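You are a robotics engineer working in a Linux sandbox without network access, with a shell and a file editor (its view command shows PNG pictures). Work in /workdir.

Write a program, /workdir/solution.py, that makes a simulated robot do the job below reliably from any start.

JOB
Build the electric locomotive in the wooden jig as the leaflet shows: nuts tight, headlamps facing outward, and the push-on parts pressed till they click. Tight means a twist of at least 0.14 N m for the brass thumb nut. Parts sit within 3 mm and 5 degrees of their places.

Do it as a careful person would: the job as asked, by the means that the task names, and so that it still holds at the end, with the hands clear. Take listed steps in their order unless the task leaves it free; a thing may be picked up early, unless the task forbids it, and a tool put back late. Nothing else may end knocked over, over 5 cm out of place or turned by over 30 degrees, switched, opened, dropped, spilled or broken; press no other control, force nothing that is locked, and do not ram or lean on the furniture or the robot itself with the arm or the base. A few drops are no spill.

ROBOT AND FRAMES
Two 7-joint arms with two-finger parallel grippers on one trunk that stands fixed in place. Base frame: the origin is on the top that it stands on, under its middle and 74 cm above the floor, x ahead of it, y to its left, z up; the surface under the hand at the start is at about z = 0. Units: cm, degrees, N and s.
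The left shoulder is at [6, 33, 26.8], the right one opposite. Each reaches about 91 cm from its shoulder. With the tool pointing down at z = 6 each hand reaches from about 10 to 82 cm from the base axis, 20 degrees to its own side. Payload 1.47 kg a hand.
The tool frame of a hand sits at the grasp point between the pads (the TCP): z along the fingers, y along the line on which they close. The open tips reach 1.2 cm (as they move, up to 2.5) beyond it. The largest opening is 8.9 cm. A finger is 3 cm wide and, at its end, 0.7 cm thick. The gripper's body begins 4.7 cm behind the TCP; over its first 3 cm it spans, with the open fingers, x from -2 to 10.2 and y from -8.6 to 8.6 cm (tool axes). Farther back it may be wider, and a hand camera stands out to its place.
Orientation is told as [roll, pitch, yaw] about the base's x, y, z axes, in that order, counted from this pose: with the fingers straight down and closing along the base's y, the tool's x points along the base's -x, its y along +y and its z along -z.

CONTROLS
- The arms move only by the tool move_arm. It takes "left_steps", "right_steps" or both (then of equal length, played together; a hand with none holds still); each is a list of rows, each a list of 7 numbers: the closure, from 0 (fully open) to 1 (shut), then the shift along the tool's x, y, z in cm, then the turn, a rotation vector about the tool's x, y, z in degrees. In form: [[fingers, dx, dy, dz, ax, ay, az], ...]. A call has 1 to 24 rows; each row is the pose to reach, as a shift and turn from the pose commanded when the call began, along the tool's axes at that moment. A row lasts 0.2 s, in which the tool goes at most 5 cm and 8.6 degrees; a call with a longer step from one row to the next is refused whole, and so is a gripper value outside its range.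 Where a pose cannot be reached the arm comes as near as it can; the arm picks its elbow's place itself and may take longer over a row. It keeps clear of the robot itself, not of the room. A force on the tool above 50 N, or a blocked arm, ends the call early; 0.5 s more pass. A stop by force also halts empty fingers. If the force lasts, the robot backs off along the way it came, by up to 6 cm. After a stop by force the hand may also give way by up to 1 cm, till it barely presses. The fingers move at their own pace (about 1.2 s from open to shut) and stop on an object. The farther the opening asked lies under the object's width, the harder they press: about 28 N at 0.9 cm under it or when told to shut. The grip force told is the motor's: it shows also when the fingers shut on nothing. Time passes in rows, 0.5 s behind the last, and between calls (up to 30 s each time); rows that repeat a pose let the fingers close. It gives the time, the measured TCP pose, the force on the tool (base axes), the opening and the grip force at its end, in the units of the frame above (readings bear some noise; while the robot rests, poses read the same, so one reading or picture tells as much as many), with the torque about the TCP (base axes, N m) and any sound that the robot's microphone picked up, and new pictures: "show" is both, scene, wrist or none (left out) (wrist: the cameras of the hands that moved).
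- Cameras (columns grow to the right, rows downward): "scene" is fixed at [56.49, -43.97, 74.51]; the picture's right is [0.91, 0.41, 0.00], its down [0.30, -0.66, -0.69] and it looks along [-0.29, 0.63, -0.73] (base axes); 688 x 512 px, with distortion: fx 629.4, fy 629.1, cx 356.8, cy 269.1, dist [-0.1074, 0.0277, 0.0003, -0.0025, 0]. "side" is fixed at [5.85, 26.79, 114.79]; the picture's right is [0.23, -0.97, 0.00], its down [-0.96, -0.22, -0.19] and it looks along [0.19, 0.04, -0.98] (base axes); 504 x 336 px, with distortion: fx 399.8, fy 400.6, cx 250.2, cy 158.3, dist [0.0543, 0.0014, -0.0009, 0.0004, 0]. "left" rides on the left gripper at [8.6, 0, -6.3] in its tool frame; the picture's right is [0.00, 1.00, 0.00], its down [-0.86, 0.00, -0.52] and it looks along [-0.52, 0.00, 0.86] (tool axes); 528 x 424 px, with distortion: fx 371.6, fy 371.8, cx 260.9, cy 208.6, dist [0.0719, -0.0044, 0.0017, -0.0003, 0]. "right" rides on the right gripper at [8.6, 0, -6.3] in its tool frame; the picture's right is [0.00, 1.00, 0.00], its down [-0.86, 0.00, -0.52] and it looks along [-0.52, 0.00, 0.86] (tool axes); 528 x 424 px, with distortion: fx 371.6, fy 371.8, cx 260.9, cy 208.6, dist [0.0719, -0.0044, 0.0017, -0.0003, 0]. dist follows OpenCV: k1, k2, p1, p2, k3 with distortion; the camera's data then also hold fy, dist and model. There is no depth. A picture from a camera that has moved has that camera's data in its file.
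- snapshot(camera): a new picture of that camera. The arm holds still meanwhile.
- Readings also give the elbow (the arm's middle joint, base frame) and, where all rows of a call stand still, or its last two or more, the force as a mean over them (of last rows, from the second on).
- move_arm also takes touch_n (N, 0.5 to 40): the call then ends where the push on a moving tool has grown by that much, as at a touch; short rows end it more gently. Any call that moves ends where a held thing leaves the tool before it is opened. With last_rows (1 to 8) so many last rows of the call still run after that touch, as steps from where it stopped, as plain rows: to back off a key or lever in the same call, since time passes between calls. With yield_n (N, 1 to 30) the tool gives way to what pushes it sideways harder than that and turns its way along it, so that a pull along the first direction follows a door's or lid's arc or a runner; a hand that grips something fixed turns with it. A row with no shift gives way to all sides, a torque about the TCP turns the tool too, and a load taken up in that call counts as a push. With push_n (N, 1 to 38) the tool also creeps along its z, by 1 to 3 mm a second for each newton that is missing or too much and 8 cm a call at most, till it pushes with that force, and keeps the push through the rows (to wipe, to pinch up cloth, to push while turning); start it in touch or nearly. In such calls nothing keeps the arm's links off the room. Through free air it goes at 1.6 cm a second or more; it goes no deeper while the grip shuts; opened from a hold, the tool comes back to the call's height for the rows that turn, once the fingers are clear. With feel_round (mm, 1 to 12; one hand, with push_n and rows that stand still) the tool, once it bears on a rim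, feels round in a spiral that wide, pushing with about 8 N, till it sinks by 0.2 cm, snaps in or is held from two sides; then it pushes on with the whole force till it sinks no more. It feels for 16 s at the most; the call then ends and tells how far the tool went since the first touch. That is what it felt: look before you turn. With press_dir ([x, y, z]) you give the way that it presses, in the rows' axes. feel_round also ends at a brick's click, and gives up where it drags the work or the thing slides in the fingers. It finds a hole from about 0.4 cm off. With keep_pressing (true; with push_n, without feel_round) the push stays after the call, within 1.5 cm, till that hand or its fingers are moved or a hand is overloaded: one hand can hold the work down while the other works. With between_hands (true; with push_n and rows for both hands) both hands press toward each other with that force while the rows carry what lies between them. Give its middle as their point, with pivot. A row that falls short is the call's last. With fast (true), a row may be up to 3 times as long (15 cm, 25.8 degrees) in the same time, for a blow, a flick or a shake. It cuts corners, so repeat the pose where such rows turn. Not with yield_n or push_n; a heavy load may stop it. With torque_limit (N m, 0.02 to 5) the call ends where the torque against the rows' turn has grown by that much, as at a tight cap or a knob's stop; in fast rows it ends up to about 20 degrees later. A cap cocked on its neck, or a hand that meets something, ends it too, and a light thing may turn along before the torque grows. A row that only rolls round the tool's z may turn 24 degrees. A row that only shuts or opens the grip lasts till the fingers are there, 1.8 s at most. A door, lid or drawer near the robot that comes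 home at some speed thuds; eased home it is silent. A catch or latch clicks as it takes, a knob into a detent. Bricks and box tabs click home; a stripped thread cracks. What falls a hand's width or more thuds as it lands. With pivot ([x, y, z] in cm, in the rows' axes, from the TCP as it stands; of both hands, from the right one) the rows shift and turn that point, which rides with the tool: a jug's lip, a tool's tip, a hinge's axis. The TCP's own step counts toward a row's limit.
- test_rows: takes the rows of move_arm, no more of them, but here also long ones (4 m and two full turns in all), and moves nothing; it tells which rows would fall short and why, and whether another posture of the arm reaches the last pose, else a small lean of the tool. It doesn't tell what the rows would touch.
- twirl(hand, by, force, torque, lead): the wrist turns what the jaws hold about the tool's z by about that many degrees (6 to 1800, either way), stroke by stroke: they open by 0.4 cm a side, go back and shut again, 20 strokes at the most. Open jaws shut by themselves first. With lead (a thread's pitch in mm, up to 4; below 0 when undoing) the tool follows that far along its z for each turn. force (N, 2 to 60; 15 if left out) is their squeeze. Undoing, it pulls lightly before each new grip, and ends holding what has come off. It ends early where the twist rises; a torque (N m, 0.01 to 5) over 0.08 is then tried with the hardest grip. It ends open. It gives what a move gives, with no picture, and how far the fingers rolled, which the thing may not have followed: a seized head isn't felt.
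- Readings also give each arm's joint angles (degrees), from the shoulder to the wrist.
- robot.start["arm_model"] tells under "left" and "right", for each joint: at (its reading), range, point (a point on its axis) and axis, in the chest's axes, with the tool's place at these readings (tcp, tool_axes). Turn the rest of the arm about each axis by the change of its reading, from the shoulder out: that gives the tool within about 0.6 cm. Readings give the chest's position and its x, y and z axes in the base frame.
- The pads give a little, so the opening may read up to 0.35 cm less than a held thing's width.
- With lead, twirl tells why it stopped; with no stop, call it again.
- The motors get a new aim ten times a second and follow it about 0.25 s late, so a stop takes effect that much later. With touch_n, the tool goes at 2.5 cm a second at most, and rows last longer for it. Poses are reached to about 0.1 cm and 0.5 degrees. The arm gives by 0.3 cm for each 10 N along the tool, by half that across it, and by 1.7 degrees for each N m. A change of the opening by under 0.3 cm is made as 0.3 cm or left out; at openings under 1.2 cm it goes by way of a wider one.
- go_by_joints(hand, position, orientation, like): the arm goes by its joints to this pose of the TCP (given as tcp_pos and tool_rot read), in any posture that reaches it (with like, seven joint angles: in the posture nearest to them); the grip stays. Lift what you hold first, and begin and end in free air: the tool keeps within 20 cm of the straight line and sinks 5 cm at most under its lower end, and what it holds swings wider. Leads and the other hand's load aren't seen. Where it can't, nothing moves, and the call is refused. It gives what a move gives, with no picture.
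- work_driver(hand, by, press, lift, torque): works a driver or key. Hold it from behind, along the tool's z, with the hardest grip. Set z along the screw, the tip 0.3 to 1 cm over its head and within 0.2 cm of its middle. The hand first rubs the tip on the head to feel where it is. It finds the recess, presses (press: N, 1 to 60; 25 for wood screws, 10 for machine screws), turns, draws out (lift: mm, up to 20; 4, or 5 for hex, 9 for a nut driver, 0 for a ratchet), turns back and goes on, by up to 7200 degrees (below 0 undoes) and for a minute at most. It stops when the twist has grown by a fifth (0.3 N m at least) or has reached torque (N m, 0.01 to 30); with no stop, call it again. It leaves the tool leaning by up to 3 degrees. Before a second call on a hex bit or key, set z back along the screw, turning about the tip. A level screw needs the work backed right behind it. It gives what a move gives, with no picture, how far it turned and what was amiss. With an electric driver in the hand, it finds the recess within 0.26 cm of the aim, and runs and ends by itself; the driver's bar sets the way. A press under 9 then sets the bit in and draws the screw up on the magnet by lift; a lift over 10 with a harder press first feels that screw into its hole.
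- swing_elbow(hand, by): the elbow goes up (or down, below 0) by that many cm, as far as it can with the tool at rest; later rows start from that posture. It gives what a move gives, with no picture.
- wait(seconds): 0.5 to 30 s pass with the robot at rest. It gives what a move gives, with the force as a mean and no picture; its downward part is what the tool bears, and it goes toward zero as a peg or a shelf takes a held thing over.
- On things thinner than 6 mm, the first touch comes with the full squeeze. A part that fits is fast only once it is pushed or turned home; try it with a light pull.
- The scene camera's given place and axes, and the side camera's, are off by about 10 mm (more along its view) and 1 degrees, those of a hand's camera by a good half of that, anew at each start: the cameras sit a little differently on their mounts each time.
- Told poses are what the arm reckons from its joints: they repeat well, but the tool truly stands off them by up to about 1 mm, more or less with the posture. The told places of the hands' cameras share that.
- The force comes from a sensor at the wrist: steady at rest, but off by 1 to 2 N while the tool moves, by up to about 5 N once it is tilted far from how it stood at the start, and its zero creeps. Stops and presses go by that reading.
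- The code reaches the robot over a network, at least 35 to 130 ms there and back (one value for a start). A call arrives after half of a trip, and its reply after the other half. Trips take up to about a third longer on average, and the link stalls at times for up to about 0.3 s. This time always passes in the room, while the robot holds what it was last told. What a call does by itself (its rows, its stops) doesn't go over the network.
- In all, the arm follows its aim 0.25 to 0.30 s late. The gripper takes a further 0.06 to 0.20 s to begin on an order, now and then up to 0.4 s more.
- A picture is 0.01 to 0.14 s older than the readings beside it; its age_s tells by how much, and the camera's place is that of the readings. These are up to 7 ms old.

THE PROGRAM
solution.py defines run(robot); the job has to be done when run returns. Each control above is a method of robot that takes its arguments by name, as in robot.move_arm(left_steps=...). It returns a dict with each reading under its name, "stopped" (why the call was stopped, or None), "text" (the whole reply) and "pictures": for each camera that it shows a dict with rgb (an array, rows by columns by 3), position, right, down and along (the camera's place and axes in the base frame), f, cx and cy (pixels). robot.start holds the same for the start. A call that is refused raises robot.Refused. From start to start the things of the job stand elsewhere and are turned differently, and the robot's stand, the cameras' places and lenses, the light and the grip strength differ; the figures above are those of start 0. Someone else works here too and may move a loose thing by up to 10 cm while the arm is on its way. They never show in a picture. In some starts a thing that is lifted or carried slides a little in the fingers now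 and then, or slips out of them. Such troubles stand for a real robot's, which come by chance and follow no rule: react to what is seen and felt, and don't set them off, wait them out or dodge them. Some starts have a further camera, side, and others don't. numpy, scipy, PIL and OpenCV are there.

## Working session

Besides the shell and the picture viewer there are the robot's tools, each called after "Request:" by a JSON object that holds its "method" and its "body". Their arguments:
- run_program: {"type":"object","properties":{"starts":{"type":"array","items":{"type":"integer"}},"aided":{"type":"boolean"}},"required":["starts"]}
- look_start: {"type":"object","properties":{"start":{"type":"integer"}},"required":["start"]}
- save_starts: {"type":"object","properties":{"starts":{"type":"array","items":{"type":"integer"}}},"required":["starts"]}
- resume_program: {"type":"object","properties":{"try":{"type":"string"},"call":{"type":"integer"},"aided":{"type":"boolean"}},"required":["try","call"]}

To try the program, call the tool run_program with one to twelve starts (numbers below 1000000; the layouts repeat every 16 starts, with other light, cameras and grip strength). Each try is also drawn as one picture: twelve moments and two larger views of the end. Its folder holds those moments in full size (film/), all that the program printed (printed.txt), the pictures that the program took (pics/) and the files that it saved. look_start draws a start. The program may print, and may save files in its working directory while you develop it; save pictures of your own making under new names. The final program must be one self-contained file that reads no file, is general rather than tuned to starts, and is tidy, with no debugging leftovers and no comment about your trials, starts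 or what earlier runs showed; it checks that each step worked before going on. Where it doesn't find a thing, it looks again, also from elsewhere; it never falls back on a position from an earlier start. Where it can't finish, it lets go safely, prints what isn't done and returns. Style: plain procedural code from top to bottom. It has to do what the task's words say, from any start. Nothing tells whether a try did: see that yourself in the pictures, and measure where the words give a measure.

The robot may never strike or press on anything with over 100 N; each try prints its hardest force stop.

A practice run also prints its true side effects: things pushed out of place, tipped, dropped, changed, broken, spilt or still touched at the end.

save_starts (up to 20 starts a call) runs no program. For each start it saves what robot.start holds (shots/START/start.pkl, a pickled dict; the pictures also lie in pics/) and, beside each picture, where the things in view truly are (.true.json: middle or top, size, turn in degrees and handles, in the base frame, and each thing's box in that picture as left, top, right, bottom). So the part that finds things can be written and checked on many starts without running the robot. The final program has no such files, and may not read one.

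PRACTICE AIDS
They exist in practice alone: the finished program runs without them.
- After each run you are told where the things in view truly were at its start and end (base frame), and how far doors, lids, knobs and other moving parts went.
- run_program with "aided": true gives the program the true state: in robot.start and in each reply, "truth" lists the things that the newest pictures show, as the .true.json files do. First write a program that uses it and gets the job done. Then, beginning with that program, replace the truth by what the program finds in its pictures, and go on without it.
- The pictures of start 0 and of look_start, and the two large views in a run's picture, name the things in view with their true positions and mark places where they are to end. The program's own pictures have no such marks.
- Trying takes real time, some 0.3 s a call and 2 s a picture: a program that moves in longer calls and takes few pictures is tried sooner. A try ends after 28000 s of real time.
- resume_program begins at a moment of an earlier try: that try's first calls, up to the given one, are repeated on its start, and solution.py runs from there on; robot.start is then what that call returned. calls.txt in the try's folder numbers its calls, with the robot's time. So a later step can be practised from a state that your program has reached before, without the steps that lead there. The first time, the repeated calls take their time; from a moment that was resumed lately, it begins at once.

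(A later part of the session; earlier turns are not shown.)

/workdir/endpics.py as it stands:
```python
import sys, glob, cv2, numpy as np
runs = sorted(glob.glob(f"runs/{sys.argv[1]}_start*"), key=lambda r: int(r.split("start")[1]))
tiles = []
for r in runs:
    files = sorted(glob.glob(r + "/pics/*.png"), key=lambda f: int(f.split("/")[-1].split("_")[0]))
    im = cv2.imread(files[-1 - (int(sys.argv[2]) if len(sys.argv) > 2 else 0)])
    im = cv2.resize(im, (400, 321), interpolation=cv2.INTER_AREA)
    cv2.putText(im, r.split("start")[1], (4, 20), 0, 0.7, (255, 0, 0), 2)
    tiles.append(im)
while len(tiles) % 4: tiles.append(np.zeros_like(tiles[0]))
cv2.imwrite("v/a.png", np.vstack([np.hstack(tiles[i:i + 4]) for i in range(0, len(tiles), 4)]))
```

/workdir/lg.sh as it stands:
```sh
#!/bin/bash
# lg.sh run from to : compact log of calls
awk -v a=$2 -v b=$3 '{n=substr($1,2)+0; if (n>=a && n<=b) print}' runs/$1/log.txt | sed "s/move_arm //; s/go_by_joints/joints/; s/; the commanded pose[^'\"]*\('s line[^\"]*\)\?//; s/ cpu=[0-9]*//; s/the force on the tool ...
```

Request:
{"method": "run_program", "body": {"starts": [40,41,42,43,44,45,46,47]}}

```text
start 40: the program ran to its end; ended at 1883 s after 907 calls; force stops 0; side effects: none; picture: runs/031_start40/film.png
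truly, at the start (base frame, cm): cast chassis block middle [45.1, 15.6, 2.8], turned 88.0 degrees; red driving wheelset middle [20.1, 14.9, 1.4], turned -91.0 degrees; red driving wheelset middle [18.3, 26.7, 1.4], turned -86.0 degrees; twin-worm motor middle [38.0, 20.8, 1.0], turned 71.0 degrees; black footplate middle [45.1, -9.7, 1.1], turned -105.0 degrees; round ballast disc middle [57.0, 42.4, 0.7], turned -177.0 degrees; round ballast disc middle [63.8, 27.6, 0.7], turned -38.0 degrees; locomotive cab middle [24.3, 0.0, 2.6], turned -14.0 degrees; red bonnet middle [33.0, -30.6, 2.0], turned -61.0 degrees; red bonnet middle [45.9, -34.0, 2.0], turned -67.0 degrees; hook coupling middle [32.1, 27.2, 0.8], turned -165.0 degrees; hook coupling middle [52.0, 32.8, 0.8], turned 126.0 degrees; brass thumb nut middle [30.3, 44.8, 0.6], turned -112.0 degrees; brass thumb nut middle [20.6, 36.9, 0.6], turned 27.0 degrees; green decoder board middle [27.2, 18.8, 0.9], turned 73.0 degrees; small loudspeaker middle [34.8, 35.7, 0.7], turned -65.0 degrees
truly, at the end (base frame, cm): cast chassis block middle [32.0, 2.0, 5.4], turned 90.0 degrees; red driving wheelset middle [31.9, 5.6, 3.7], turned 90.0 degrees; black footplate middle [31.9, 2.1, 5.2], turned 90.0 degrees; locomotive cab middle [31.9, 2.1, 8.3], turned 90.0 degrees; red bonnet middle [32.0, -4.0, 7.6], turned -90.0 degrees; red bonnet middle [31.9, 8.2, 7.6], turned 90.0 degrees; hook coupling middle [32.0, -9.2, 5.3], turned -91.0 degrees; green decoder board middle [31.9, 2.1, 6.6], turned 90.0 degrees; grey cab roof middle [31.9, 2.1, 11.7], turned -90.0 degrees; roof pantograph middle [31.9, 2.1, 13.7], turned -91.0 degrees; black headlamp middle [31.9, 10.1, 9.9], turned 91.0 degrees; black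 headlamp middle [32.0, -6.0, 9.9], turned -90.0 degrees
Trying again, as the wheelset is not where it was.
The locomotive is built.

start 41: the program ran to its end; ended at 1904 s after 925 calls; force stops 0; side effects: none; picture: runs/031_start41/film.png
truly, at the start (base frame, cm): cast chassis block middle [10.3, 57.4, 2.8], turned -39.0 degrees; red driving wheelset middle [25.2, 64.0, 1.4], turned -87.0 degrees; red driving wheelset middle [17.2, 70.7, 1.4], turned -77.0 degrees; twin-worm motor middle [64.5, 83.3, 1.0], turned -85.0 degrees; black footplate middle [39.5, 38.8, 1.1], turned -110.0 degrees; round ballast disc middle [40.1, 88.9, 0.7], turned 44.0 degrees; round ballast disc middle [61.8, 71.8, 0.7], turned -37.0 degrees; locomotive cab middle [41.0, 58.3, 2.6], turned -73.0 degrees; red bonnet middle [22.2, 6.7, 2.0], turned 178.0 degrees; red bonnet middle [33.4, 13.3, 2.0], turned -38.0 degrees; hook coupling middle [24.0, 46.6, 0.8], turned 57.0 degrees; hook coupling middle [40.0, 75.6, 0.8], turned 130.0 degrees; brass thumb nut middle [53.5, 80.4, 0.6], turned -67.0 degrees; brass thumb nut middle [46.2, 67.7, 0.6], turned -162.0 degrees; green decoder board middle [40.3, 68.8, 0.9], turned 162.0 degrees; small loudspeaker middle [27.1, 58.5, 0.7], turned -113.0 degrees
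truly, at the end (base frame, cm): cast chassis block middle [32.0, 52.0, 5.4], turned 90.0 degrees; red driving wheelset middle [31.9, 48.4, 3.7], turned -90.0 degrees; red driving wheelset middle [31.9, 55.6, 3.7], turned 90.0 degrees; twin-worm motor middle [31.9, 52.0, 4.8], turned 90.0 degrees; black footplate middle [32.0, 52.0, 5.2], turned 90.0 degrees; round ballast disc middle [31.9, 58.3, 6.4], turned 100.0 degrees; round ballast disc middle [31.9, 45.5, 6.4], turned -50.0 degrees; locomotive cab middle [31.9, 52.0, 8.3], turned -90.0 degrees; red bonnet middle [31.9, 45.9, 7.6], turned -90.0 degrees; red bonnet middle [32.0, 58.1, 7.6], turned 90.0 degrees; hook coupling middle [31.9, 40.7, 5.3], turned -89.0 degrees; hook coupling middle [32.0, 63.3, 5.3], turned 90.0 degrees; brass thumb nut middle [32.0, 45.6, 7.6], turned 57.0 degrees; brass thumb nut middle [32.0, 58.4, 7.6], turned -82.0 degrees; green decoder board middle [32.0, 52.0, 6.6], turned 90.0 degrees; small loudspeaker middle [32.0, 52.0, 7.4], turned 80.0 degrees
Trying again, as the fingers did not get the board as they should.
The locomotive is built.

start 42: the program ran to its end; ended at 2186 s after 1005 calls; force stops 0; side effects: none; picture: runs/031_start42/film.png
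truly, at the start (base frame, cm): cast chassis block middle [38.8, 27.1, 2.8], turned -84.0 degrees; red driving wheelset middle [30.5, 30.0, 1.4], turned -91.0 degrees; red driving wheelset middle [24.5, 40.9, 1.4], turned -131.0 degrees; twin-worm motor middle [17.2, 17.2, 1.0], turned -125.0 degrees; black footplate middle [38.8, 4.8, 1.1], turned -93.0 degrees; round ballast disc middle [41.9, 51.0, 0.7], turned 44.0 degrees; round ballast disc middle [23.6, 58.6, 0.7], turned 118.0 degrees; locomotive cab middle [4.1, 12.8, 2.6], turned 121.0 degrees; red bonnet middle [26.1, -26.3, 2.0], turned -25.0 degrees; red bonnet middle [17.3, -9.1, 2.0], turned -37.0 degrees; hook coupling middle [29.5, -0.1, 0.8], turned 119.0 degrees; hook coupling middle [30.9, 34.5, 0.8], turned 3.0 degrees; brass thumb nut middle [21.6, 30.7, 0.6], turned -158.0 degrees; brass thumb nut middle [18.7, 42.5, 0.6], turned -75.0 degrees; green decoder board middle [27.2, 47.3, 0.9], turned -112.0 degrees; small loudspeaker middle [41.0, 44.2, 0.7], turned 77.0 degrees
truly, at the end (base frame, cm): cast chassis block middle [27.0, 17.0, 5.4], turned -90.0 degrees; red driving wheelset middle [27.0, 13.4, 3.7], turned 89.0 degrees; red driving wheelset middle [27.0, 20.6, 3.7], turned -90.0 degrees; twin-worm motor middle [27.0, 17.0, 4.8], turned 90.0 degrees; black footplate middle [27.0, 16.9, 5.2], turned -90.0 degrees; round ballast disc middle [27.0, 10.6, 6.4], turned 7.0 degrees; round ballast disc middle [27.0, 23.4, 6.4], turned 89.0 degrees; locomotive cab middle [27.0, 16.9, 8.3], turned -90.0 degrees; red bonnet middle [26.9, 23.1, 7.6], turned 90.0 degrees; red bonnet middle [27.0, 10.8, 7.6], turned -90.0 degrees; hook coupling middle [27.0, 5.7, 5.3], turned -89.0 degrees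; hook coupling middle [26.9, 28.3, 5.3], turned 90.0 degrees; brass thumb nut middle [27.0, 10.6, 7.6], turned 26.0 degrees; brass thumb nut middle [27.0, 23.4, 7.6], turned -136.0 degrees; green decoder board middle [27.0, 16.9, 6.6], turned 90.0 degrees; small loudspeaker middle [27.0, 16.9, 7.4], turned 9.0 degrees
The locomotive is built.

start 43: the program ran to its end; ended at 1964 s after 952 calls; force stops 0; side effects: none; picture: runs/031_start43/film.png
truly, at the start (base frame, cm): cast chassis block middle [20.8, 15.9, 2.8], turned 114.0 degrees; red driving wheelset middle [35.2, 16.0, 1.4], turned -119.0 degrees; red driving wheelset middle [25.8, 28.7, 1.4], turned -96.0 degrees; twin-worm motor middle [15.7, 40.0, 1.0], turned -160.0 degrees; black footplate middle [17.7, -22.4, 1.1], turned 98.0 degrees; round ballast disc middle [31.8, 41.5, 0.7], turned -73.0 degrees; round ballast disc middle [41.7, 41.9, 0.7], turned -166.0 degrees; locomotive cab middle [44.1, -15.7, 2.6], turned 31.0 degrees; red bonnet middle [28.0, -14.9, 2.0], turned 46.0 degrees; red bonnet middle [30.1, -40.5, 2.0], turned 20.0 degrees; hook coupling middle [46.8, 31.1, 0.8], turned 50.0 degrees; hook coupling middle [28.8, 21.4, 0.8], turned 145.0 degrees; brass thumb nut middle [47.3, -2.1, 0.6], turned 22.0 degrees; brass thumb nut middle [47.4, 21.0, 0.6], turned 97.0 degrees; green decoder board middle [40.6, 8.7, 0.9], turned -124.0 degrees; small loudspeaker middle [41.4, 1.9, 0.7], turned -16.0 degrees
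truly, at the end (base frame, cm): cast chassis block middle [32.0, 2.0, 5.4], turned -90.0 degrees; red driving wheelset middle [32.0, 5.6, 3.7], turned -90.0 degrees; red driving wheelset middle [32.0, -1.6, 3.7], turned -90.0 degrees; black footplate middle [32.0, 2.0, 5.2], turned 90.0 degrees; round ballast disc middle [32.0, -4.4, 6.4], turned 29.0 degrees; locomotive cab middle [32.0, 2.0, 8.3], turned -90.0 degrees; red bonnet middle [32.0, 8.1, 7.6], turned 91.0 degrees; red bonnet middle [32.0, -4.1, 7.6], turned -90.0 degrees; hook coupling middle [32.1, -9.3, 5.3], turned -90.0 degrees; hook coupling middle [31.9, 13.3, 5.3], turned 90.0 degrees; brass thumb nut middle [32.0, -4.4, 7.6], turned 128.0 degrees; brass thumb nut middle [32.0, 8.4, 7.6], turned -27.0 degrees; green decoder board middle [32.0, 2.0, 6.6], turned -90.0 degrees; small loudspeaker middle [32.0, 2.0, 7.4], turned 111.0 degrees; grey cab roof middle [32.0, 2.0, 11.7], turned 91.0 degrees; roof pantograph middle [32.0, 2.0, 13.7], turned 91.0 degrees
Trying again, as the fingers met something on their way to the footplate.
The locomotive is built.

start 44: the program ran to its end; ended at 2135 s after 993 calls; force stops 0; side effects: none; picture: runs/031_start44/film.png
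truly, at the start (base frame, cm): cast chassis block middle [42.5, 14.0, 2.8], turned 131.0 degrees; red driving wheelset middle [17.7, 29.0, 1.4], turned -80.0 degrees; red driving wheelset middle [23.8, 25.0, 1.4], turned -80.0 degrees; twin-worm motor middle [42.9, 49.6, 1.0], turned 1.0 degrees; black footplate middle [40.2, -5.3, 1.1], turned -173.0 degrees; round ballast disc middle [59.4, 39.3, 0.7], turned 113.0 degrees; locomotive cab middle [45.6, -22.4, 2.6], turned -130.0 degrees; red bonnet middle [22.7, -6.7, 2.0], turned -148.0 degrees; red bonnet middle [34.5, -34.2, 2.0], turned 108.0 degrees; hook coupling middle [25.1, 12.4, 0.8], turned -44.0 degrees; hook coupling middle [46.2, 27.6, 0.8], turned 5.0 degrees; brass thumb nut middle [36.1, 24.8, 0.6], turned -168.0 degrees; brass thumb nut middle [24.2, 36.9, 0.6], turned -37.0 degrees; green decoder board middle [38.5, 32.2, 0.9], turned -110.0 degrees; small loudspeaker middle [21.0, 15.9, 0.7], turned -83.0 degrees; grey cab roof middle [23.7, -26.3, 1.4], turned 72.0 degrees
truly, at the end (base frame, cm): cast chassis block middle [32.0, 12.0, 5.4], turned 90.0 degrees; red driving wheelset middle [32.0, 8.4, 3.7], turned -90.0 degrees; red driving wheelset middle [32.0, 15.6, 3.7], turned 90.0 degrees; twin-worm motor middle [32.0, 12.0, 4.8], turned -90.0 degrees; black footplate middle [32.0, 12.0, 5.2], turned -90.0 degrees; locomotive cab middle [32.0, 12.0, 8.3], turned -90.0 degrees; red bonnet middle [32.0, 5.9, 7.6], turned -90.0 degrees; red bonnet middle [32.0, 18.1, 7.6], turned 90.0 degrees; hook coupling middle [32.0, 0.7, 5.3], turned -91.0 degrees; hook coupling middle [32.0, 23.2, 5.3], turned 90.0 degrees; brass thumb nut middle [32.0, 18.4, 7.6], turned 171.0 degrees; brass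 thumb nut middle [32.0, 5.6, 7.6], turned -81.0 degrees; green decoder board middle [32.0, 12.0, 6.6], turned -90.0 degrees; small loudspeaker middle [32.0, 12.0, 7.4], turned 43.0 degrees; grey cab roof middle [32.0, 12.0, 11.7], turned 90.0 degrees; roof pantograph middle [32.0, 12.0, 13.7], turned 90.0 degrees
Trying again, as the fingers did not get the nut as they should.
Trying again, as the coupling has slid in the fingers.
The locomotive is built.

start 45: the program ran to its end; ended at 2286 s after 1082 calls; force stops 0; side effects: none; picture: runs/031_start45/film.png
truly, at the start (base frame, cm): cast chassis block middle [43.4, 6.4, 2.8], turned 126.0 degrees; red driving wheelset middle [31.4, 16.4, 1.4], turned -52.0 degrees; red driving wheelset middle [21.2, 23.7, 1.4], turned -90.0 degrees; twin-worm motor middle [18.2, -6.1, 1.0], turned 167.0 degrees; black footplate middle [42.6, -21.0, 1.1], turned -86.0 degrees; round ballast disc middle [37.3, 29.4, 0.7], turned -56.0 degrees; round ballast disc middle [45.0, 25.9, 0.7], turned -140.0 degrees; locomotive cab middle [22.2, -40.4, 2.6], turned 141.0 degrees; red bonnet middle [31.2, -29.2, 2.0], turned -118.0 degrees; red bonnet middle [51.9, -37.3, 2.0], turned 63.0 degrees; hook coupling middle [10.5, 3.5, 0.8], turned -30.0 degrees; hook coupling middle [49.5, 17.8, 0.8], turned 123.0 degrees; brass thumb nut middle [39.6, 19.2, 0.6], turned 40.0 degrees; brass thumb nut middle [52.7, 34.9, 0.6], turned 4.0 degrees; green decoder board middle [22.8, -0.1, 0.9], turned -67.0 degrees; small loudspeaker middle [52.3, 23.2, 0.7], turned -139.0 degrees
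truly, at the end (base frame, cm): cast chassis block middle [32.0, -3.0, 5.4], turned -90.0 degrees; black footplate middle [32.0, -2.9, 5.2], turned -90.0 degrees; round ballast disc middle [32.0, 3.5, 6.4], turned -45.0 degrees; round ballast disc middle [31.9, -9.3, 6.4], turned -139.0 degrees; locomotive cab middle [31.9, -2.9, 8.3], turned 90.0 degrees; red bonnet middle [32.0, -9.0, 7.6], turned -90.0 degrees; red bonnet middle [31.9, 3.2, 7.6], turned 90.0 degrees; hook coupling middle [32.0, -14.2, 5.3], turned -90.0 degrees; grey cab roof middle [31.9, -2.9, 11.7], turned 90.0 degrees; roof pantograph middle [31.9, -2.9, 13.7], turned -90.0 degrees; black headlamp middle [32.0, -10.9, 9.9], turned -90.0 degrees
Trying again, as the motor has slid in the fingers.
Trying again, as the motor slipped out of the fingers.
Trying again, as the footplate slipped out of the fingers.
Trying again, as the bonnet slipped out of the fingers.
The locomotive is built.

start 46: the program ran to its end; ended at 2244 s after 1099 calls; force stops 0; side effects: none; picture: runs/031_start46/film.png
truly, at the start (base frame, cm): cast chassis block middle [40.3, 23.7, 2.8], turned 70.0 degrees; red driving wheelset middle [31.1, 21.9, 1.4], turned -83.0 degrees; red driving wheelset middle [29.4, 34.9, 1.4], turned -94.0 degrees; twin-worm motor middle [23.6, 32.2, 1.0], turned -82.0 degrees; black footplate middle [44.5, -5.4, 1.1], turned 91.0 degrees; round ballast disc middle [43.0, 37.0, 0.7], turned -146.0 degrees; round ballast disc middle [60.8, 35.6, 0.7], turned 145.0 degrees; locomotive cab middle [16.7, -21.2, 2.6], turned 179.0 degrees; red bonnet middle [36.0, -15.9, 2.0], turned 138.0 degrees; red bonnet middle [13.7, 1.2, 2.0], turned 118.0 degrees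; hook coupling middle [51.0, 34.2, 0.8], turned -74.0 degrees; hook coupling middle [21.6, 7.6, 0.8], turned -89.0 degrees; brass thumb nut middle [51.3, 27.4, 0.6], turned 98.0 degrees; brass thumb nut middle [18.3, 18.4, 0.6], turned 11.0 degrees; green decoder board middle [36.4, 43.7, 0.9], turned -126.0 degrees; small loudspeaker middle [47.3, 17.8, 0.7], turned -20.0 degrees
truly, at the end (base frame, cm): cast chassis block middle [32.0, 7.0, 5.4], turned 90.0 degrees; red driving wheelset middle [32.0, 10.6, 3.7], turned -90.0 degrees; red driving wheelset middle [32.0, 3.4, 3.7], turned 90.0 degrees; twin-worm motor middle [32.0, 7.0, 4.8], turned 90.0 degrees; black footplate middle [32.0, 6.9, 5.2], turned 91.0 degrees; round ballast disc middle [32.0, 0.6, 6.4], turned -177.0 degrees; locomotive cab middle [31.9, 6.9, 8.3], turned -89.0 degrees; red bonnet middle [32.0, 0.8, 7.6], turned -89.0 degrees; red bonnet middle [31.9, 13.0, 7.6], turned 91.0 degrees; hook coupling middle [31.8, 18.2, 5.3], turned 92.0 degrees; hook coupling middle [32.0, -4.4, 5.3], turned -89.0 degrees; brass thumb nut middle [32.0, 0.6, 7.6], turned -39.0 degrees; brass thumb nut middle [32.0, 13.4, 7.6], turned 111.0 degrees; green decoder board middle [32.0, 6.9, 6.6], turned 91.0 degrees; small loudspeaker middle [32.0, 6.9, 7.4], turned 139.0 degrees; grey cab roof middle [31.9, 6.9, 11.7], turned -89.0 degrees
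Trying again, as the disc slipped out of the fingers.
Trying again, as the nut slipped out of the fingers.
Trying again, as the nut is not where it was.
Trying again, as the coupling has slid in the fingers.
Trying again, as the coupling has slid in the fingers.
Trying again, as the roof slipped out of the fingers.
The locomotive is built.

start 47: the program ran to its end; ended at 2058 s after 1021 calls; force stops 0; side effects: none; picture: runs/031_start47/film.png
truly, at the start (base frame, cm): cast chassis block middle [24.0, 33.1, 2.8], turned -135.0 degrees; red driving wheelset middle [22.9, 8.1, 1.4], turned -104.0 degrees; red driving wheelset middle [17.8, 21.5, 1.4], turned -108.0 degrees; twin-worm motor middle [35.6, 32.4, 1.0], turned -84.0 degrees; black footplate middle [47.5, -9.2, 1.1], turned -75.0 degrees; round ballast disc middle [59.5, 24.6, 0.7], turned 173.0 degrees; round ballast disc middle [35.5, 17.1, 0.7], turned 105.0 degrees; locomotive cab middle [17.1, 0.2, 2.6], turned -26.0 degrees; red bonnet middle [23.2, -11.8, 2.0], turned 108.0 degrees; red bonnet middle [26.4, -42.3, 2.0], turned -100.0 degrees; hook coupling middle [24.8, 1.6, 0.8], turned -151.0 degrees; hook coupling middle [47.7, 7.5, 0.8], turned 173.0 degrees; brass thumb nut middle [43.1, 11.8, 0.6], turned 72.0 degrees; brass thumb nut middle [44.6, 23.0, 0.6], turned -44.0 degrees; green decoder board middle [11.2, 16.1, 0.9], turned 176.0 degrees; small loudspeaker middle [32.3, 10.0, 0.7], turned 150.0 degrees
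truly, at the end (base frame, cm): cast chassis block middle [32.0, -3.0, 5.4], turned 90.0 degrees; red driving wheelset middle [31.9, 0.6, 3.7], turned -90.0 degrees; red driving wheelset middle [31.9, -6.6, 3.7], turned 90.0 degrees; twin-worm motor middle [31.9, -3.0, 4.8], turned -90.0 degrees; black footplate middle [31.9, -3.0, 5.2], turned -90.0 degrees; round ballast disc middle [32.0, -9.4, 6.4], turned 65.0 degrees; round ballast disc middle [31.9, 3.4, 6.4], turned 161.0 degrees; locomotive cab middle [31.9, -3.0, 8.3], turned 90.0 degrees; red bonnet middle [31.9, 3.1, 7.6], turned 90.0 degrees; red bonnet middle [31.9, -9.2, 7.6], turned -90.0 degrees; hook coupling middle [31.9, -14.3, 5.3], turned -89.0 degrees; hook coupling middle [31.9, 8.3, 5.3], turned 90.0 degrees; brass thumb nut middle [32.0, 3.4, 7.6], turned 33.0 degrees; brass thumb nut middle [32.0, -9.4, 7.6], turned 66.0 degrees; green decoder board middle [31.9, -3.0, 6.6], turned 90.0 degrees; small loudspeaker middle [31.9, -3.0, 7.4], turned -131.0 degrees
Trying again, as the disc has slid in the fingers.
Trying again, as the nut has slid in the fingers.
Trying again, as the nut slipped out of the fingers.
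Trying again, as the nut slipped out of the fingers.
The locomotive is built.
```

```bash
cd /workdir; ls; ls src; wc -l src/*.py solution.py; cat build.py
```

```text
a.txt
build.py
cam.py
ck
ck.py
closes.py
db.pkl
dev.py
e1.py
ed.py
endpics.py
ev.sh
fit5.pkl
fit5b.pkl
fit5c.pkl
fitdim.py
lg.sh
lib0.py
mkres.sh
o0
o1
old
paints.pkl
pics
r0.pkl
r1.pkl
r2.pkl
rect.py
runs
sh2.py
shots
show.py
solution.py
src
start0
t.py
t1.py
t2.py
t_cases.py
t_jig.py
t_lost.py
t_mock.py
t_perch.py
t_plan.py
t_rec.py
t_self.py
t_stat.py
t_surv.py
t_turn.py
v
x_a.py
x_b.py
x_c.py
x_drop.py
x_res.py
x_survey.py
a_base.py
b_solid.py
c_parts.py
d_fit.py
e_arm.py
f_room.py
g_move.py
h_map.py
i_find.py
j_survey.py
j_t_lost.py
k_plan.py
l_handle.py
m_seat.py
n_job.py
z_log.py
    69 src/a_base.py
   137 src/b_solid.py
   143 src/c_parts.py
   214 src/d_fit.py
   131 src/e_arm.py
   115 src/f_room.py
   176 src/g_move.py
   108 src/h_map.py
   264 src/i_find.py
    84 src/j_survey.py
   259 src/j_t_lost.py
   318 src/k_plan.py
   229 src/l_handle.py
   201 src/m_seat.py
   162 src/n_job.py
   101 src/z_log.py
  2713 solution.py
  5424 total
import sys,glob
parts=sorted(glob.glob('/workdir/src/[a-y]_*.py'))
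s=''.join(open(p).read() for p in parts)
if len(sys.argv)>1:
    s+='\n\n'+open('/workdir/src/z_log.py').read()
    for a in sys.argv[1:]:
        if a!='log': s+='\n\n'+open(a).read()
open('/workdir/solution.py','w').write(s); print(len(s.splitlines()),'lines')
```

```bash
cd /workdir; python endpics.py 031; cat ev.sh; for s in 40 41 43 44; do echo == $s; cat runs/031_start$s/printed.txt | cut -c1-160 | head -20; done
```

```text
#!/bin/bash
# ev.sh run [from to] : main events
awk -v a=${2:-0} -v b=${3:-9999} '{n=substr($1,2)+0; if (n>=a && n<=b) print}' runs/$1/log.txt | grep "${P:-DROP\|TROUBLE\|CLOSE\|SEARCH \|PLAN\|LOWERED\|SITS\|CRASH}" | sed 's/ cpu=[0-9]*//; s/ t=[0-9]*//; s/np.float64//g; s/   */ /g; s/\[ /[/g; s/ \]/]/g; s/, /,/g; s/0\. /0 /g; s/0\.\]/0]/g' | cut -c1-${W:-170}
== 40
Trying again, as the wheelset is not where it was.
The locomotive is built.
== 41
Trying again, as the fingers did not get the board as they should.
The locomotive is built.
== 43
Trying again, as the fingers met something on their way to the footplate.
The locomotive is built.
== 44
Trying again, as the fingers did not get the nut as they should.
Trying again, as the coupling has slid in the fingers.
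The locomotive is built.
```

View /workdir/v/a.png

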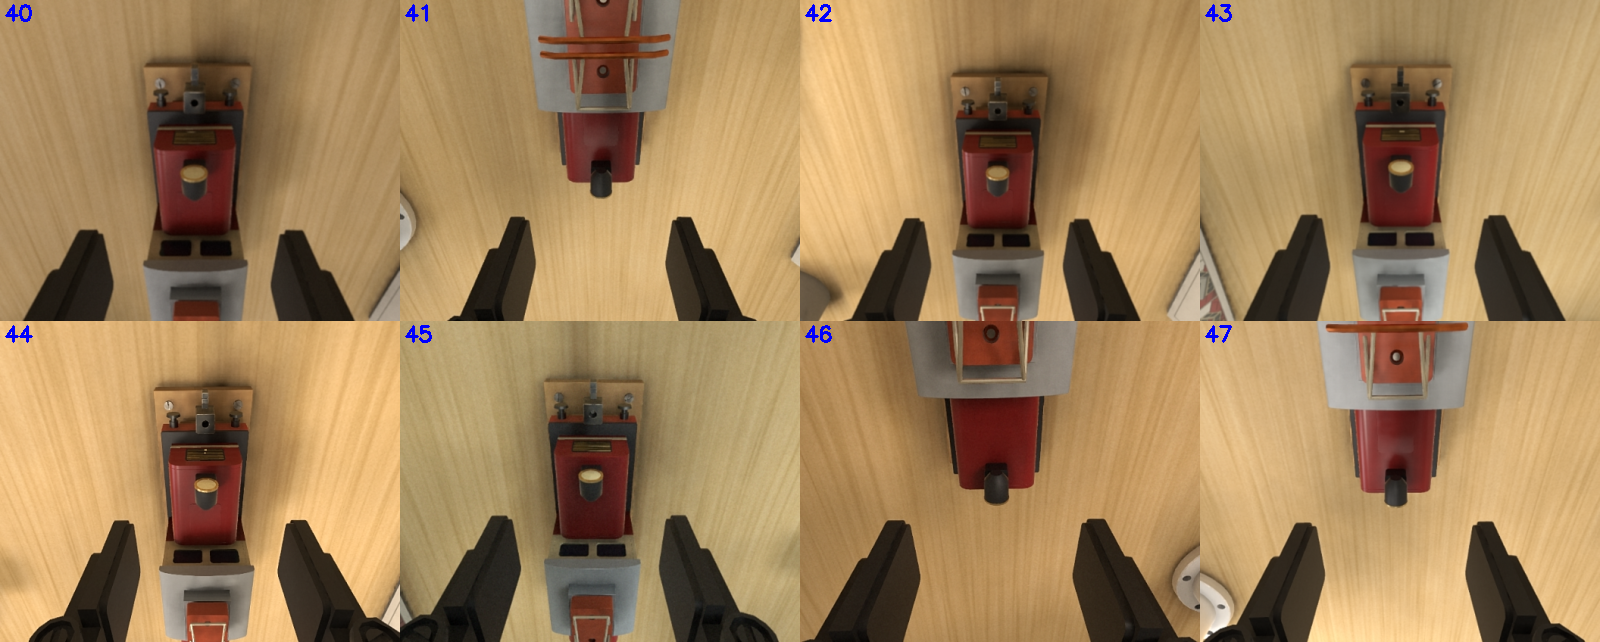

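```bash
cd /workdir; for s in 40 41 43 44; do echo == $s; P="TROUBLE\|DROP" ./ev.sh 031_start$s; done
```

```text
== 40
[95] TROUBLE the wheelset is not where it was
== 41
[439] TROUBLE the fingers did not get the board as they should
== 43
[244] TROUBLE go_by_joints was refused: it found no way there; nothing moved
[287] TROUBLE the fingers met something on their way to the footplate
[903] TROUBLE go_by_joints was refused: it found no way there; nothing moved
== 44
[401] TROUBLE the fingers did not get the nut as they should
[697] TROUBLE the coupling has slid in the fingers
[871] TROUBLE go_by_joints was refused: it found no way there; nothing moved
```

```bash
cd /workdir; echo 43; ./lg.sh 031_start43 268 296 | cut -c1-200; echo 41; ./lg.sh 031_start41 425 445 | cut -c1-200;  echo 44; ./lg.sh 031_start44 388 406 | cut -c1-200
```

```text
43
[268 t=485] > r (2,[1,-0.03,-2.91,-0.01,0,-0,-0]) tcp [31.88,2.08,13.76] [0,0.1,-89.8] F [-0.1,0,-0.1]  w 1.68 28  
[269 t=488] > r (9,[1,0.08,-0,4.39,0,0,-0]) {'touch_n': 3} tcp [31.86,2.23,9.43] [-0.1,0,-89.9] F [-0.1,0,0]  w 1.68 27.5  
[271 t=489] view 52 right check_grip F [0,-0.1,-0.2]
[271 t=489] grip motor 0.67 [ 0. -0.01 0. ] [ 0. -0.03 0.1 ] w 1.68
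[271 t=489] shift right 0.54 [-0.01 0.01 0.17]
[271 t=489] sight_assembly chassis 0.7 [-0. -0. -0. -0. 0. -0.02]
[272 t=491] > r (2,[1,-0.06,0.01,0.32,-0,-0,-0]) {'touch_n': 3} tcp [31.93,2.14,9.05] [-0.1,0.1,-89.9] F [0.4,0,-0.4]  w 1.68 28.3  
[272 t=491] home [31.87 2.16 7.17] -89.6
[273 t=494] > r (11,[1,0.02,-0.06,1.63,-0,-0,-0]) {'touch_n': 2.5} tcp [31.92,2.25,7.9] [-0.1,0.1,-89.9] F [0.2,-0.1,0.9]  w 1.68 28  ["stopped in row 10: TOUCH"]
[274 t=495] > r (6,[1,0,0,0,0,0,0]) {'push_n': 4,'yield_n': 1} tcp [31.88,2.22,7.9] [0,0.2,-89.9] F [1.8,0.8,3.1]  w 1.68 28.2  
[274 t=495] LOWERED motor right [ 0.06 0.01 0.73 -0.01 0.11 0.27]
[275 t=497] > r (6,[1,0,0,0,0,0,0]) {'push_n': 1,'yield_n': 1} tcp [31.85,2.16,7.92] [-0.1,0.1,-89.9] F [0.6,0.3,-0.1]  w 1.68 27.7  
[276 t=498] > r (2,[0.74,0,0,0,0,0,0]) tcp [31.86,2.16,7.91] [-0.1,0.1,-89.9] F [0.4,0.1,0.6]  w 2.32 0.1  
[277 t=500] > r (5,[0.74,0.01,-0.01,-5,-0,-0,0]) tcp [31.89,2.21,12.91] [0,0.1,-89.9] F [0.1,-0.2,0.2]  w 2.32 0.2  
[278 t=502] > r (2,[0.33,0,0,0,0,0,0]) tcp [31.9,2.21,12.9] [0,0.1,-89.9] F [-0.1,-0.2,0.2]  w 6 0.2  
[280 t=503] view 53 right inspect F [-0.1,-0.3,0.3]
[280 t=503] shift right 0.53 [ 0.01 0.03 -0.19]
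[280 t=503] sight_assembly chassis 0.75 [-0.01 -0.01 0. -0. 0. 0.01]
[280 t=503] SITS_WELL motor 0.55 [ 0.02 0.03 0.03 0.14 0.12 -0.16]
[280 t=503] PLAN footplate right 9.3 False [ 17.7 -22.38 0. ] [ 32.38 -26.62 0. ] w 5.8 tilt -40 up 1
[281 t=511] > joints r tcp [16.9,-15.34,17.97] [0.1,-4.8,-82.5] F [0.3,-0.1,0.5]  w 6 0.1  
[282 t=512] > r (2,[0.19,0,0,0,0,0,0]) tcp [16.91,-15.32,17.94] [0,-4.9,-82.5] F [0.2,-0.1,0.2]  w 7.2 0  
[284 t=513] view 54 right pick_up F [0.3,0,0.2]
[284 t=513] relocate footplate True 0.6 [ 0.03 0. -0.01 0. 0. 0.15]
[285 t=514] > r (2,[0.19,0,0,0,0,0,0]) tcp [16.91,-15.32,17.94] [0,-4.9,-82.5] F [0.1,-0.1,0.2]  w 7.2 0.1  
[286 t=516] > joints r tcp [17.6,-21.91,6.97] [0.2,-40.1,-82.2] F [-0.2,0.4,0.7]  w 7.2 0.1  
[287 t=519] > r (14,[0.19,2.63,0.02,3.08,0,0,0]) {'touch_n': 3} tcp [17.6,-21.86,4.24] [0.2,-40,-82.2] F [0.1,0.1,0.8]  w 7.2 0.2  ["stopped in row 11: TOUCH"]
[287 t=519] TROUBLE the fingers met something on their way to the footplate
[288 t=520] > r (2,[0.19,0,0,0,0,0,0]) tcp [17.61,-21.84,4.25] [0.2,-40,-82.2] F [0.1,0,0.7]  w 7.2 0.1  
[289 t=522] > r (4,[0.19,-2.57,0.01,-3.06,0,0,0]) tcp [17.58,-21.88,8.29] [0.2,-39.9,-82.2] F [-0.3,0.2,1.2]  w 7.2 0.1  
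[290 t=523] > r (2,[0,0,0,0,0,0,0]) tcp [17.59,-21.87,8.29] [0.2,-39.9,-82.2] F [-0.4,0.1,1.1]  w 8.88 0  
[291 t=525] > joints r tcp [23.59,-16.58,22.8] [-0.2,0,-134.7] F [0.9,0.4,0]  w 8.88 0  
[293 t=526] view 55 right views_round F [0.5,0.1,0.1]
[294 t=528] > joints r tcp [13.64,-15.17,22.78] [0.2,0.2,-59.5] F [0.5,-0.4,0.1]  w 8.88 0  
[296 t=529] view 56 right views_round F [0.5,-0.4,0]
41
[425 t=1017] > l (2,[0.56,0,0,0,0,0,0]) tcp [31.94,45.6,9.9] [0.2,1.2,177.4] F [-0.2,0.4,-0.6]  w 3.88 0  
[426 t=1019] > l (5,[0.56,0.1,0.02,-5,0,-0,-0]) tcp [31.91,45.57,14.92] [0.2,1.2,177.4] F [0,0.4,-0.7]  w 3.88 0  
[427 t=1020] > l (2,[0.33,0,0,0,0,0,0]) tcp [31.92,45.58,14.92] [0.2,1.2,177.4] F [0,0.6,-0.7]  w 5.95 0  
[429 t=1021] view 75 left inspect F [0.1,0.5,-0.8]
[429 t=1021] shift left 0.6 [ 0.08 -0.03 0.12]
[429 t=1021] sight_assembly chassis 0.78 [ 0. -0. -0. -0. 0. -0.]
[429 t=1021] SITS_WELL nut 0.86 [-0. -0. 0.01 0.01 -0.06 -0.03]
[429 t=1021] PLAN board left 0.2 True [40.24 68.9 0. ] [31.93 52.01 5.66] w 2.6 tilt 0 up 1
[430 t=1025] > joints l tcp [40.37,68.71,9.58] [-0.2,-0.1,-107.8] F [-0.1,0.2,-0.5]  w 5.95 0.1  
[431 t=1026] > l (2,[0.44,0,0,0,0,0,0]) tcp [40.34,68.69,9.55] [-0.2,-0.1,-107.8] F [-0.1,0.7,-0.4]  w 4.95 0  
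[433 t=1028] view 76 left pick_up F [-0.1,0.6,-0.4]
[433 t=1028] relocate board True 0.68 [ 0.03 0.05 -0.01 -0.01 -0. 0.05]
[434 t=1029] > l (2,[0.55,0,0,0,0,0,0]) tcp [40.34,68.69,9.55] [-0.2,-0.1,-107.8] F [-0.2,0.6,-0.4]  w 3.95 0.1  
[435 t=1030] > joints l tcp [40.16,68.9,6.76] [0,0,-107.8] F [0,0.4,-0.5]  w 3.95 0  
[436 t=1034] > l (14,[0.55,-0.03,0.05,3.98,-0,0,0]) {'touch_n': 3} tcp [40.21,68.83,2.77] [0.1,0,-107.9] F [-0.1,0.4,-0.4]  w 3.95 0.1  
[437 t=1035] > l (2,[1,0,0,0,0,0,0]) tcp [40.21,68.83,2.76] [0.1,0,-107.8] F [-0.3,0.4,-0.3]  w 0 22.6  
[439 t=1036] view 77 left take F [-0.2,0.4,-0.3]
[439 t=1036] took board 0.08 [-0.1 0.04 -0. ] [-0. -0. -0.17] w 0
[439 t=1036] TROUBLE the fingers did not get the board as they should
[440 t=1038] > l (2,[0.93,0,0,0,0,0,0]) tcp [40.21,68.83,2.76] [0.1,0,-107.9] F [-0.2,0.4,-0.2]  w 0.6 0  
[441 t=1039] > l (4,[0.93,0,0.01,-4,0,0,-0]) tcp [40.2,68.74,6.76] [0.1,0,-107.9] F [0,0.2,-0.5]  w 0.6 0.1  
[442 t=1041] > l (2,[0,0,0,0,0,0,0]) tcp [40.22,68.76,6.75] [0.1,0,-107.9] F [0,0.3,-0.5]  w 8.85 0.1  
[443 t=1043] > joints l tcp [41.81,70.64,13.8] [-0.2,0.1,-128.1] F [0.1,0.3,-0.1]  w 8.85 0  
[445 t=1044] view 78 left views_round F [-0.2,0.3,-0.3]
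44
[388 t=859] > wait [[15,59.5]]
[389 t=859] view 66 right inspect F [0.1,-0.6,0]
[389 t=859] shift right 0.61 [ 0.04 0. -0.3 ]
[389 t=859] sight_assembly chassis 0.67 [-0. 0.01 0. -0. -0. -0.05]
[389 t=859] SITS_WELL nut 0.86 [-0.01 0.02 -0.01 0.02 -0.09 -0.09]
[389 t=859] PLAN nut left 9.3 False [24.17 36.93 0. ] [45.62 37.38 0. ] w 2.2 tilt -30 up 1
[390 t=868] > joints r tcp [52.21,-26.79,35.03] [5.7,-6,-136.9] F [0.2,-0.4,0.1]  w 5.97 0.1  [[15,59.5]]
[391 t=870] > joints r tcp [25.23,-52.09,49.91] [0,0.1,134.9] F [0.1,-0.3,-0.1]  w 5.97 0.1  [[15,59.5]]
[392 t=874] > joints l tcp [25.16,37.48,9.03] [-0.1,-4.9,-160.1] F [0.7,-0.4,-0.4]  w 6 0  [[15,59.5]]
[393 t=875] > l (2,[0.44,0,0,0,0,0,0]) tcp [25.17,37.48,9.02] [-0.1,-4.9,-160.6] F [0.7,-0.2,-0.4]  w 5.01 0  [[15,59.5]]
[394 t=876] > wait [[15,59.5]]
[395 t=876] view 67 left pick_up F [0.9,0,-0.3]
[395 t=876] relocate nut True 0.8 [ 0.06 -0.03 0. 0. -0. -0. ]
[396 t=878] > l (2,[0.6,0,0,0,0,0,0]) tcp [25.17,37.48,9.02] [-0.1,-4.9,-160.6] F [0.8,-0.2,-0.3]  w 3.6 0.1  [[15,59.5]]
[397 t=880] > joints l tcp [24.44,37.1,7] [0.3,-29.8,-160.6] F [1,-0.5,0.3]  w 3.6 0  [[15,59.5]]
[398 t=883] > l (14,[0.6,1.94,0.02,3.48,0,-0,-0]) {'touch_n': 3} tcp [24.38,36.99,3.06] [0.2,-29.8,-160.6] F [0.9,-0.7,0]  w 3.6 0.1  [[15,59.5]]
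[399 t=885] > l (2,[1,0,0,0,0,0,0]) tcp [24.38,36.99,3.06] [0.2,-29.8,-160.6] F [0.9,-0.4,0]  w 0 22.8  [[15,59.5]]
[400 t=886] > wait [[15,59.5]]
[401 t=886] view 68 left take F [0.9,-0.5,0.1]
[401 t=886] took nut 0.03 [-0.01 -0. -0. ] [ 0. -0. -0.] w 0
[401 t=886] TROUBLE the fingers did not get the nut as they should
[402 t=888] > l (2,[0.93,0,0,0,0,0,0]) tcp [24.37,36.99,3.06] [0.2,-29.8,-160.6] F [0.9,-0.3,0.1]  w 0.6 0  [[15,59.5]]
[403 t=890] > l (5,[0.93,-1.99,0.01,-3.47,0,-0,-0]) tcp [24.34,36.97,7.1] [0.2,-29.7,-160.6] F [0.9,-0.7,0.1]  w 0.6 0  [[15,59.5]]
[404 t=892] > l (2,[0,0,0,0,0,0,0]) tcp [24.43,36.99,7.07] [0.2,-30.2,-160.6] F [0.9,-0.3,0]  w 8.88 0.1  [[15,59.5]]
[405 t=894] > joints l tcp [26.88,38.01,13.37] [0,0.2,-162.3] F [0.6,-0.5,-0.6]  w 8.88 0.1  [[15,59.5]]
[406 t=895] > wait [[15,59.5]]
```

```bash
cd /workdir; ./lg.sh 031_start43 296 330 | cut -c1-180 | grep -v "> " ; ./ev.sh 031_start41 445 470; ./ev.sh 031_start44 405 425; python build.py; sed -n 1,140p solution.py
```

```text
[296 t=529] view 56 right views_round F [0.5,-0.4,0]
[299 t=534] view 57 right views_round F [0.2,-0.2,0.5]
[299 t=534] CLOSE footplate True 0.66 rest [ 19.01 -13.16 -0.05] up [-0. -0. 1.] truth []
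[299 t=534] PLAN footplate left 1.2 True [ 19.01 -13.16 0.01] [31.85 2.13 4.06] w 5.8 tilt 0 up 1
[306 t=573] view 58 left pick_up F [-0.1,0.3,0.1]
[306 t=573] relocate footplate True 0.68 [-0.06 0.03 -0. -0. -0.01 -0.24]
[315 t=587] view 59 left take F [-0.5,0.9,2.3]
[315 t=587] took footplate 0.69 [ 0.16 -0.01 0. ] [-0. -0. 0.11] w 5.8
[320 t=593] view 60 left check_grip F [-0.1,0.4,-1.1]
[320 t=593] grip footplate 0.67 [0.02 0. 0. ] [-0. 0.23 -0.07] w 5.8
[320 t=593] shift left 0.6 [-0.09 -0.18 -0.26]
[320 t=593] sight_assembly chassis 0.86 [-0.06 0. 0. 0. -0. 0.05]
[324 t=599] view 61 left check_grip F [-0.2,0.2,-0.8]
[324 t=599] grip footplate 0.64 [0.02 0. 0. ] [-0.01 0.27 -0.09] w 5.8
[324 t=599] shift left 0.6 [0.01 0.01 0.06]
[324 t=599] sight_assembly chassis 0.75 [-0.01 0. 0. 0. -0. 0.03]
[325 t=601] home [32.02 2.09 6.53] 90
[451] CLOSE board True 0.83 rest [36.4 72.26 -0.02] up [-0 -0 1.] truth []
[451] PLAN board left 0.2 True [36.4 72.26 0] [31.93 52.01 5.66] w 2.6 tilt 0 up 1.0
[413] CLOSE nut False 0 rest [0 0 0] up [0 0 1.] truth []
[413] SEARCH [24.1 36.9 0] ['nut'] 0.42
2610 lines
"""Builds the model locomotive of the leaflet in its wooden jig.

The hand cameras map the table and are calibrated on the jig. Every part is then located by fitting a
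geometric model to the pictures, picked up, checked in the hand, put on by feel and checked in its seat.
Units are cm, degrees and N. A pose is a 4 x 4 matrix.
"""
from functools import cache

import cv2
import numpy as np
from scipy import ndimage
from scipy.optimize import minimize
from scipy.spatial.transform import Rotation

HANDS = ("left", "right")
DOWN = np.diag([-1.0, 1.0, -1.0])
UP = np.array([0.0, 0.0, 1.0])
inv = np.linalg.inv
norm = np.linalg.norm
state = {}


# ---------------------------------------------------------------- poses

def pose(position=(0, 0, 0), turn=(0, 0, 0)):
    """A pose from a position and a rotation vector."""
    T = np.eye(4)
    T[:3, :3] = Rotation.from_rotvec(turn, degrees=True).as_matrix()
    T[:3, 3] = position
    return T


def flat(x, y, z=0.0, yaw=0.0):
    return pose((x, y, z), (0, 0, yaw))


def raised(T, height):
    return flat(0, 0, height) @ T


def tool(position, yaw, tilt=0.0):
    """A hand pose with the fingers down; a positive tilt leans the wrist away from the camera."""
    T = flat(*position, yaw) @ pose(turn=(0, tilt, 0))
    T[:3, :3] = T[:3, :3] @ DOWN
    return T


def apply(T, points):
    return np.asarray(points) @ T[:3, :3].T + T[:3, 3]


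def gap(A, B):
    """Shift and rotation vector from pose A to pose B, in the axes of A."""
    D = inv(A) @ B
    return np.r_[D[:3, 3], Rotation.from_matrix(D[:3, :3]).as_rotvec(degrees=True)]


def yaw_of(T):
    """The turn about the vertical of a hand or of an upright part."""
    return np.degrees(np.arctan2(-T[..., 0, 1], T[..., 1, 1]))


def wrap(angle, period=360):
    return (angle + period / 2) % period - period / 2


def unit(v):
    return v / (norm(v, axis=-1, keepdims=True) + 1e-12)


# ---------------------------------------------------------------- solid models

def bar(axis, outline, start, end, paint, taper=1.0):
    """A convex solid: an outline in the two other axes, drawn out along one. With no length it is a mark."""
    outline = np.array(outline, float)
    top = outline.mean(0) + (outline - outline.mean(0)) * taper
    k = "xyz".index(axis)
    mark = start == end
    start -= 0.004 * np.sign(end) * mark
    return [(np.insert(outline, k, start, axis=1), np.insert(top, k, end, axis=1), paint, mark)]


def rectangle(u0, u1, v0, v1):
    return [(u0, v0), (u1, v0), (u1, v1), (u0, v1)]


def box(x0, x1, y0, y1, z0, z1, paint):
    return bar("z", rectangle(x0, x1, y0, y1), z0, z1, paint)


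def arc(u, v, radius, first, last, count):
    a = np.radians(np.linspace(first, last, count))
    return list(zip(u + radius * np.cos(a), v + radius * np.sin(a)))


def rod(axis, u, v, radius, start, end, paint, taper=1.0):
    sides = 28 if radius > 0.545 else 14
    return bar(axis, arc(u, v, radius, 0, 360, sides + 1)[:-1], start, end, paint, taper)


def pin(x, y, radius, foot, top, paint):
    return rod("z", x, y, radius, foot, top - 0.15, paint) + rod("z", x, y, radius, top - 0.15, top, paint, 0.6)


def wire(start, end, paint):
    along = unit(np.subtract(end, start))
    side = unit(np.cross(along, UP))
    ring = np.array(arc(0, 0, 0.06, 0, 315, 8)) @ np.array([side, np.cross(along, side)])
    return [(ring + start, ring + end, paint, False)]


def mirrored(axes, solids):
    for axis in axes:
        flip = np.where(np.arange(3) == "xyz".index(axis), -1, 1)
        solids = solids + [(low * flip, high * flip, paint, mark) for low, high, paint, mark in solids]
    return solids


def depths(model, points):
    """How far each point lies outside each solid of a model (below 0 inside)."""
    return np.maximum.reduceat(points @ model["normals"].T - model["levels"], model["firsts"], axis=1)


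def build_model(solids, spacing=0.15):
    """Face planes, points along the edges and points on the surface of a set of convex solids."""
    normals, levels, firsts, edges, skin = [], [], [], [], []
    for number, (low, high, paint, mark) in enumerate(solids):
        n = len(low)
        core = (low + high).mean(0) / 2
        faces = [np.array([low[i], low[(i + 1) % n], high[(i + 1) % n], high[i]]) for i in range(n)] + [low, high]
        centres = np.array([face.mean(0) for face in faces])
        areas = np.array([np.cross(face, np.roll(face, -1, 0)).sum(0) / 2 for face in faces])
        out = unit(areas) * np.sign(((centres - core) * areas).sum(1, keepdims=True))
        firsts.append(len(normals))
        normals += list(out)
        levels += list((out * centres).sum(1))
        lines = [(high[i], high[(i + 1) % n], i, n + 1) for i in range(n)]
        if not mark:
            lines += [(low[i], low[(i + 1) % n], i, n) for i in range(n)]
            lines += [(low[i], high[i], i, (i - 1) % n) for i in range(n)]
```

```bash
cd /workdir; cp solution.py old/solution_final_a.py; md5sum solution.py; python -m pyflakes solution.py 2>&1 | head; grep -n "open(\|pickle\|truth" solution.py | head
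```

```text
7812c47d04ba08e233e9b180803a558b  solution.py
python3.13: No module named pyflakes
```

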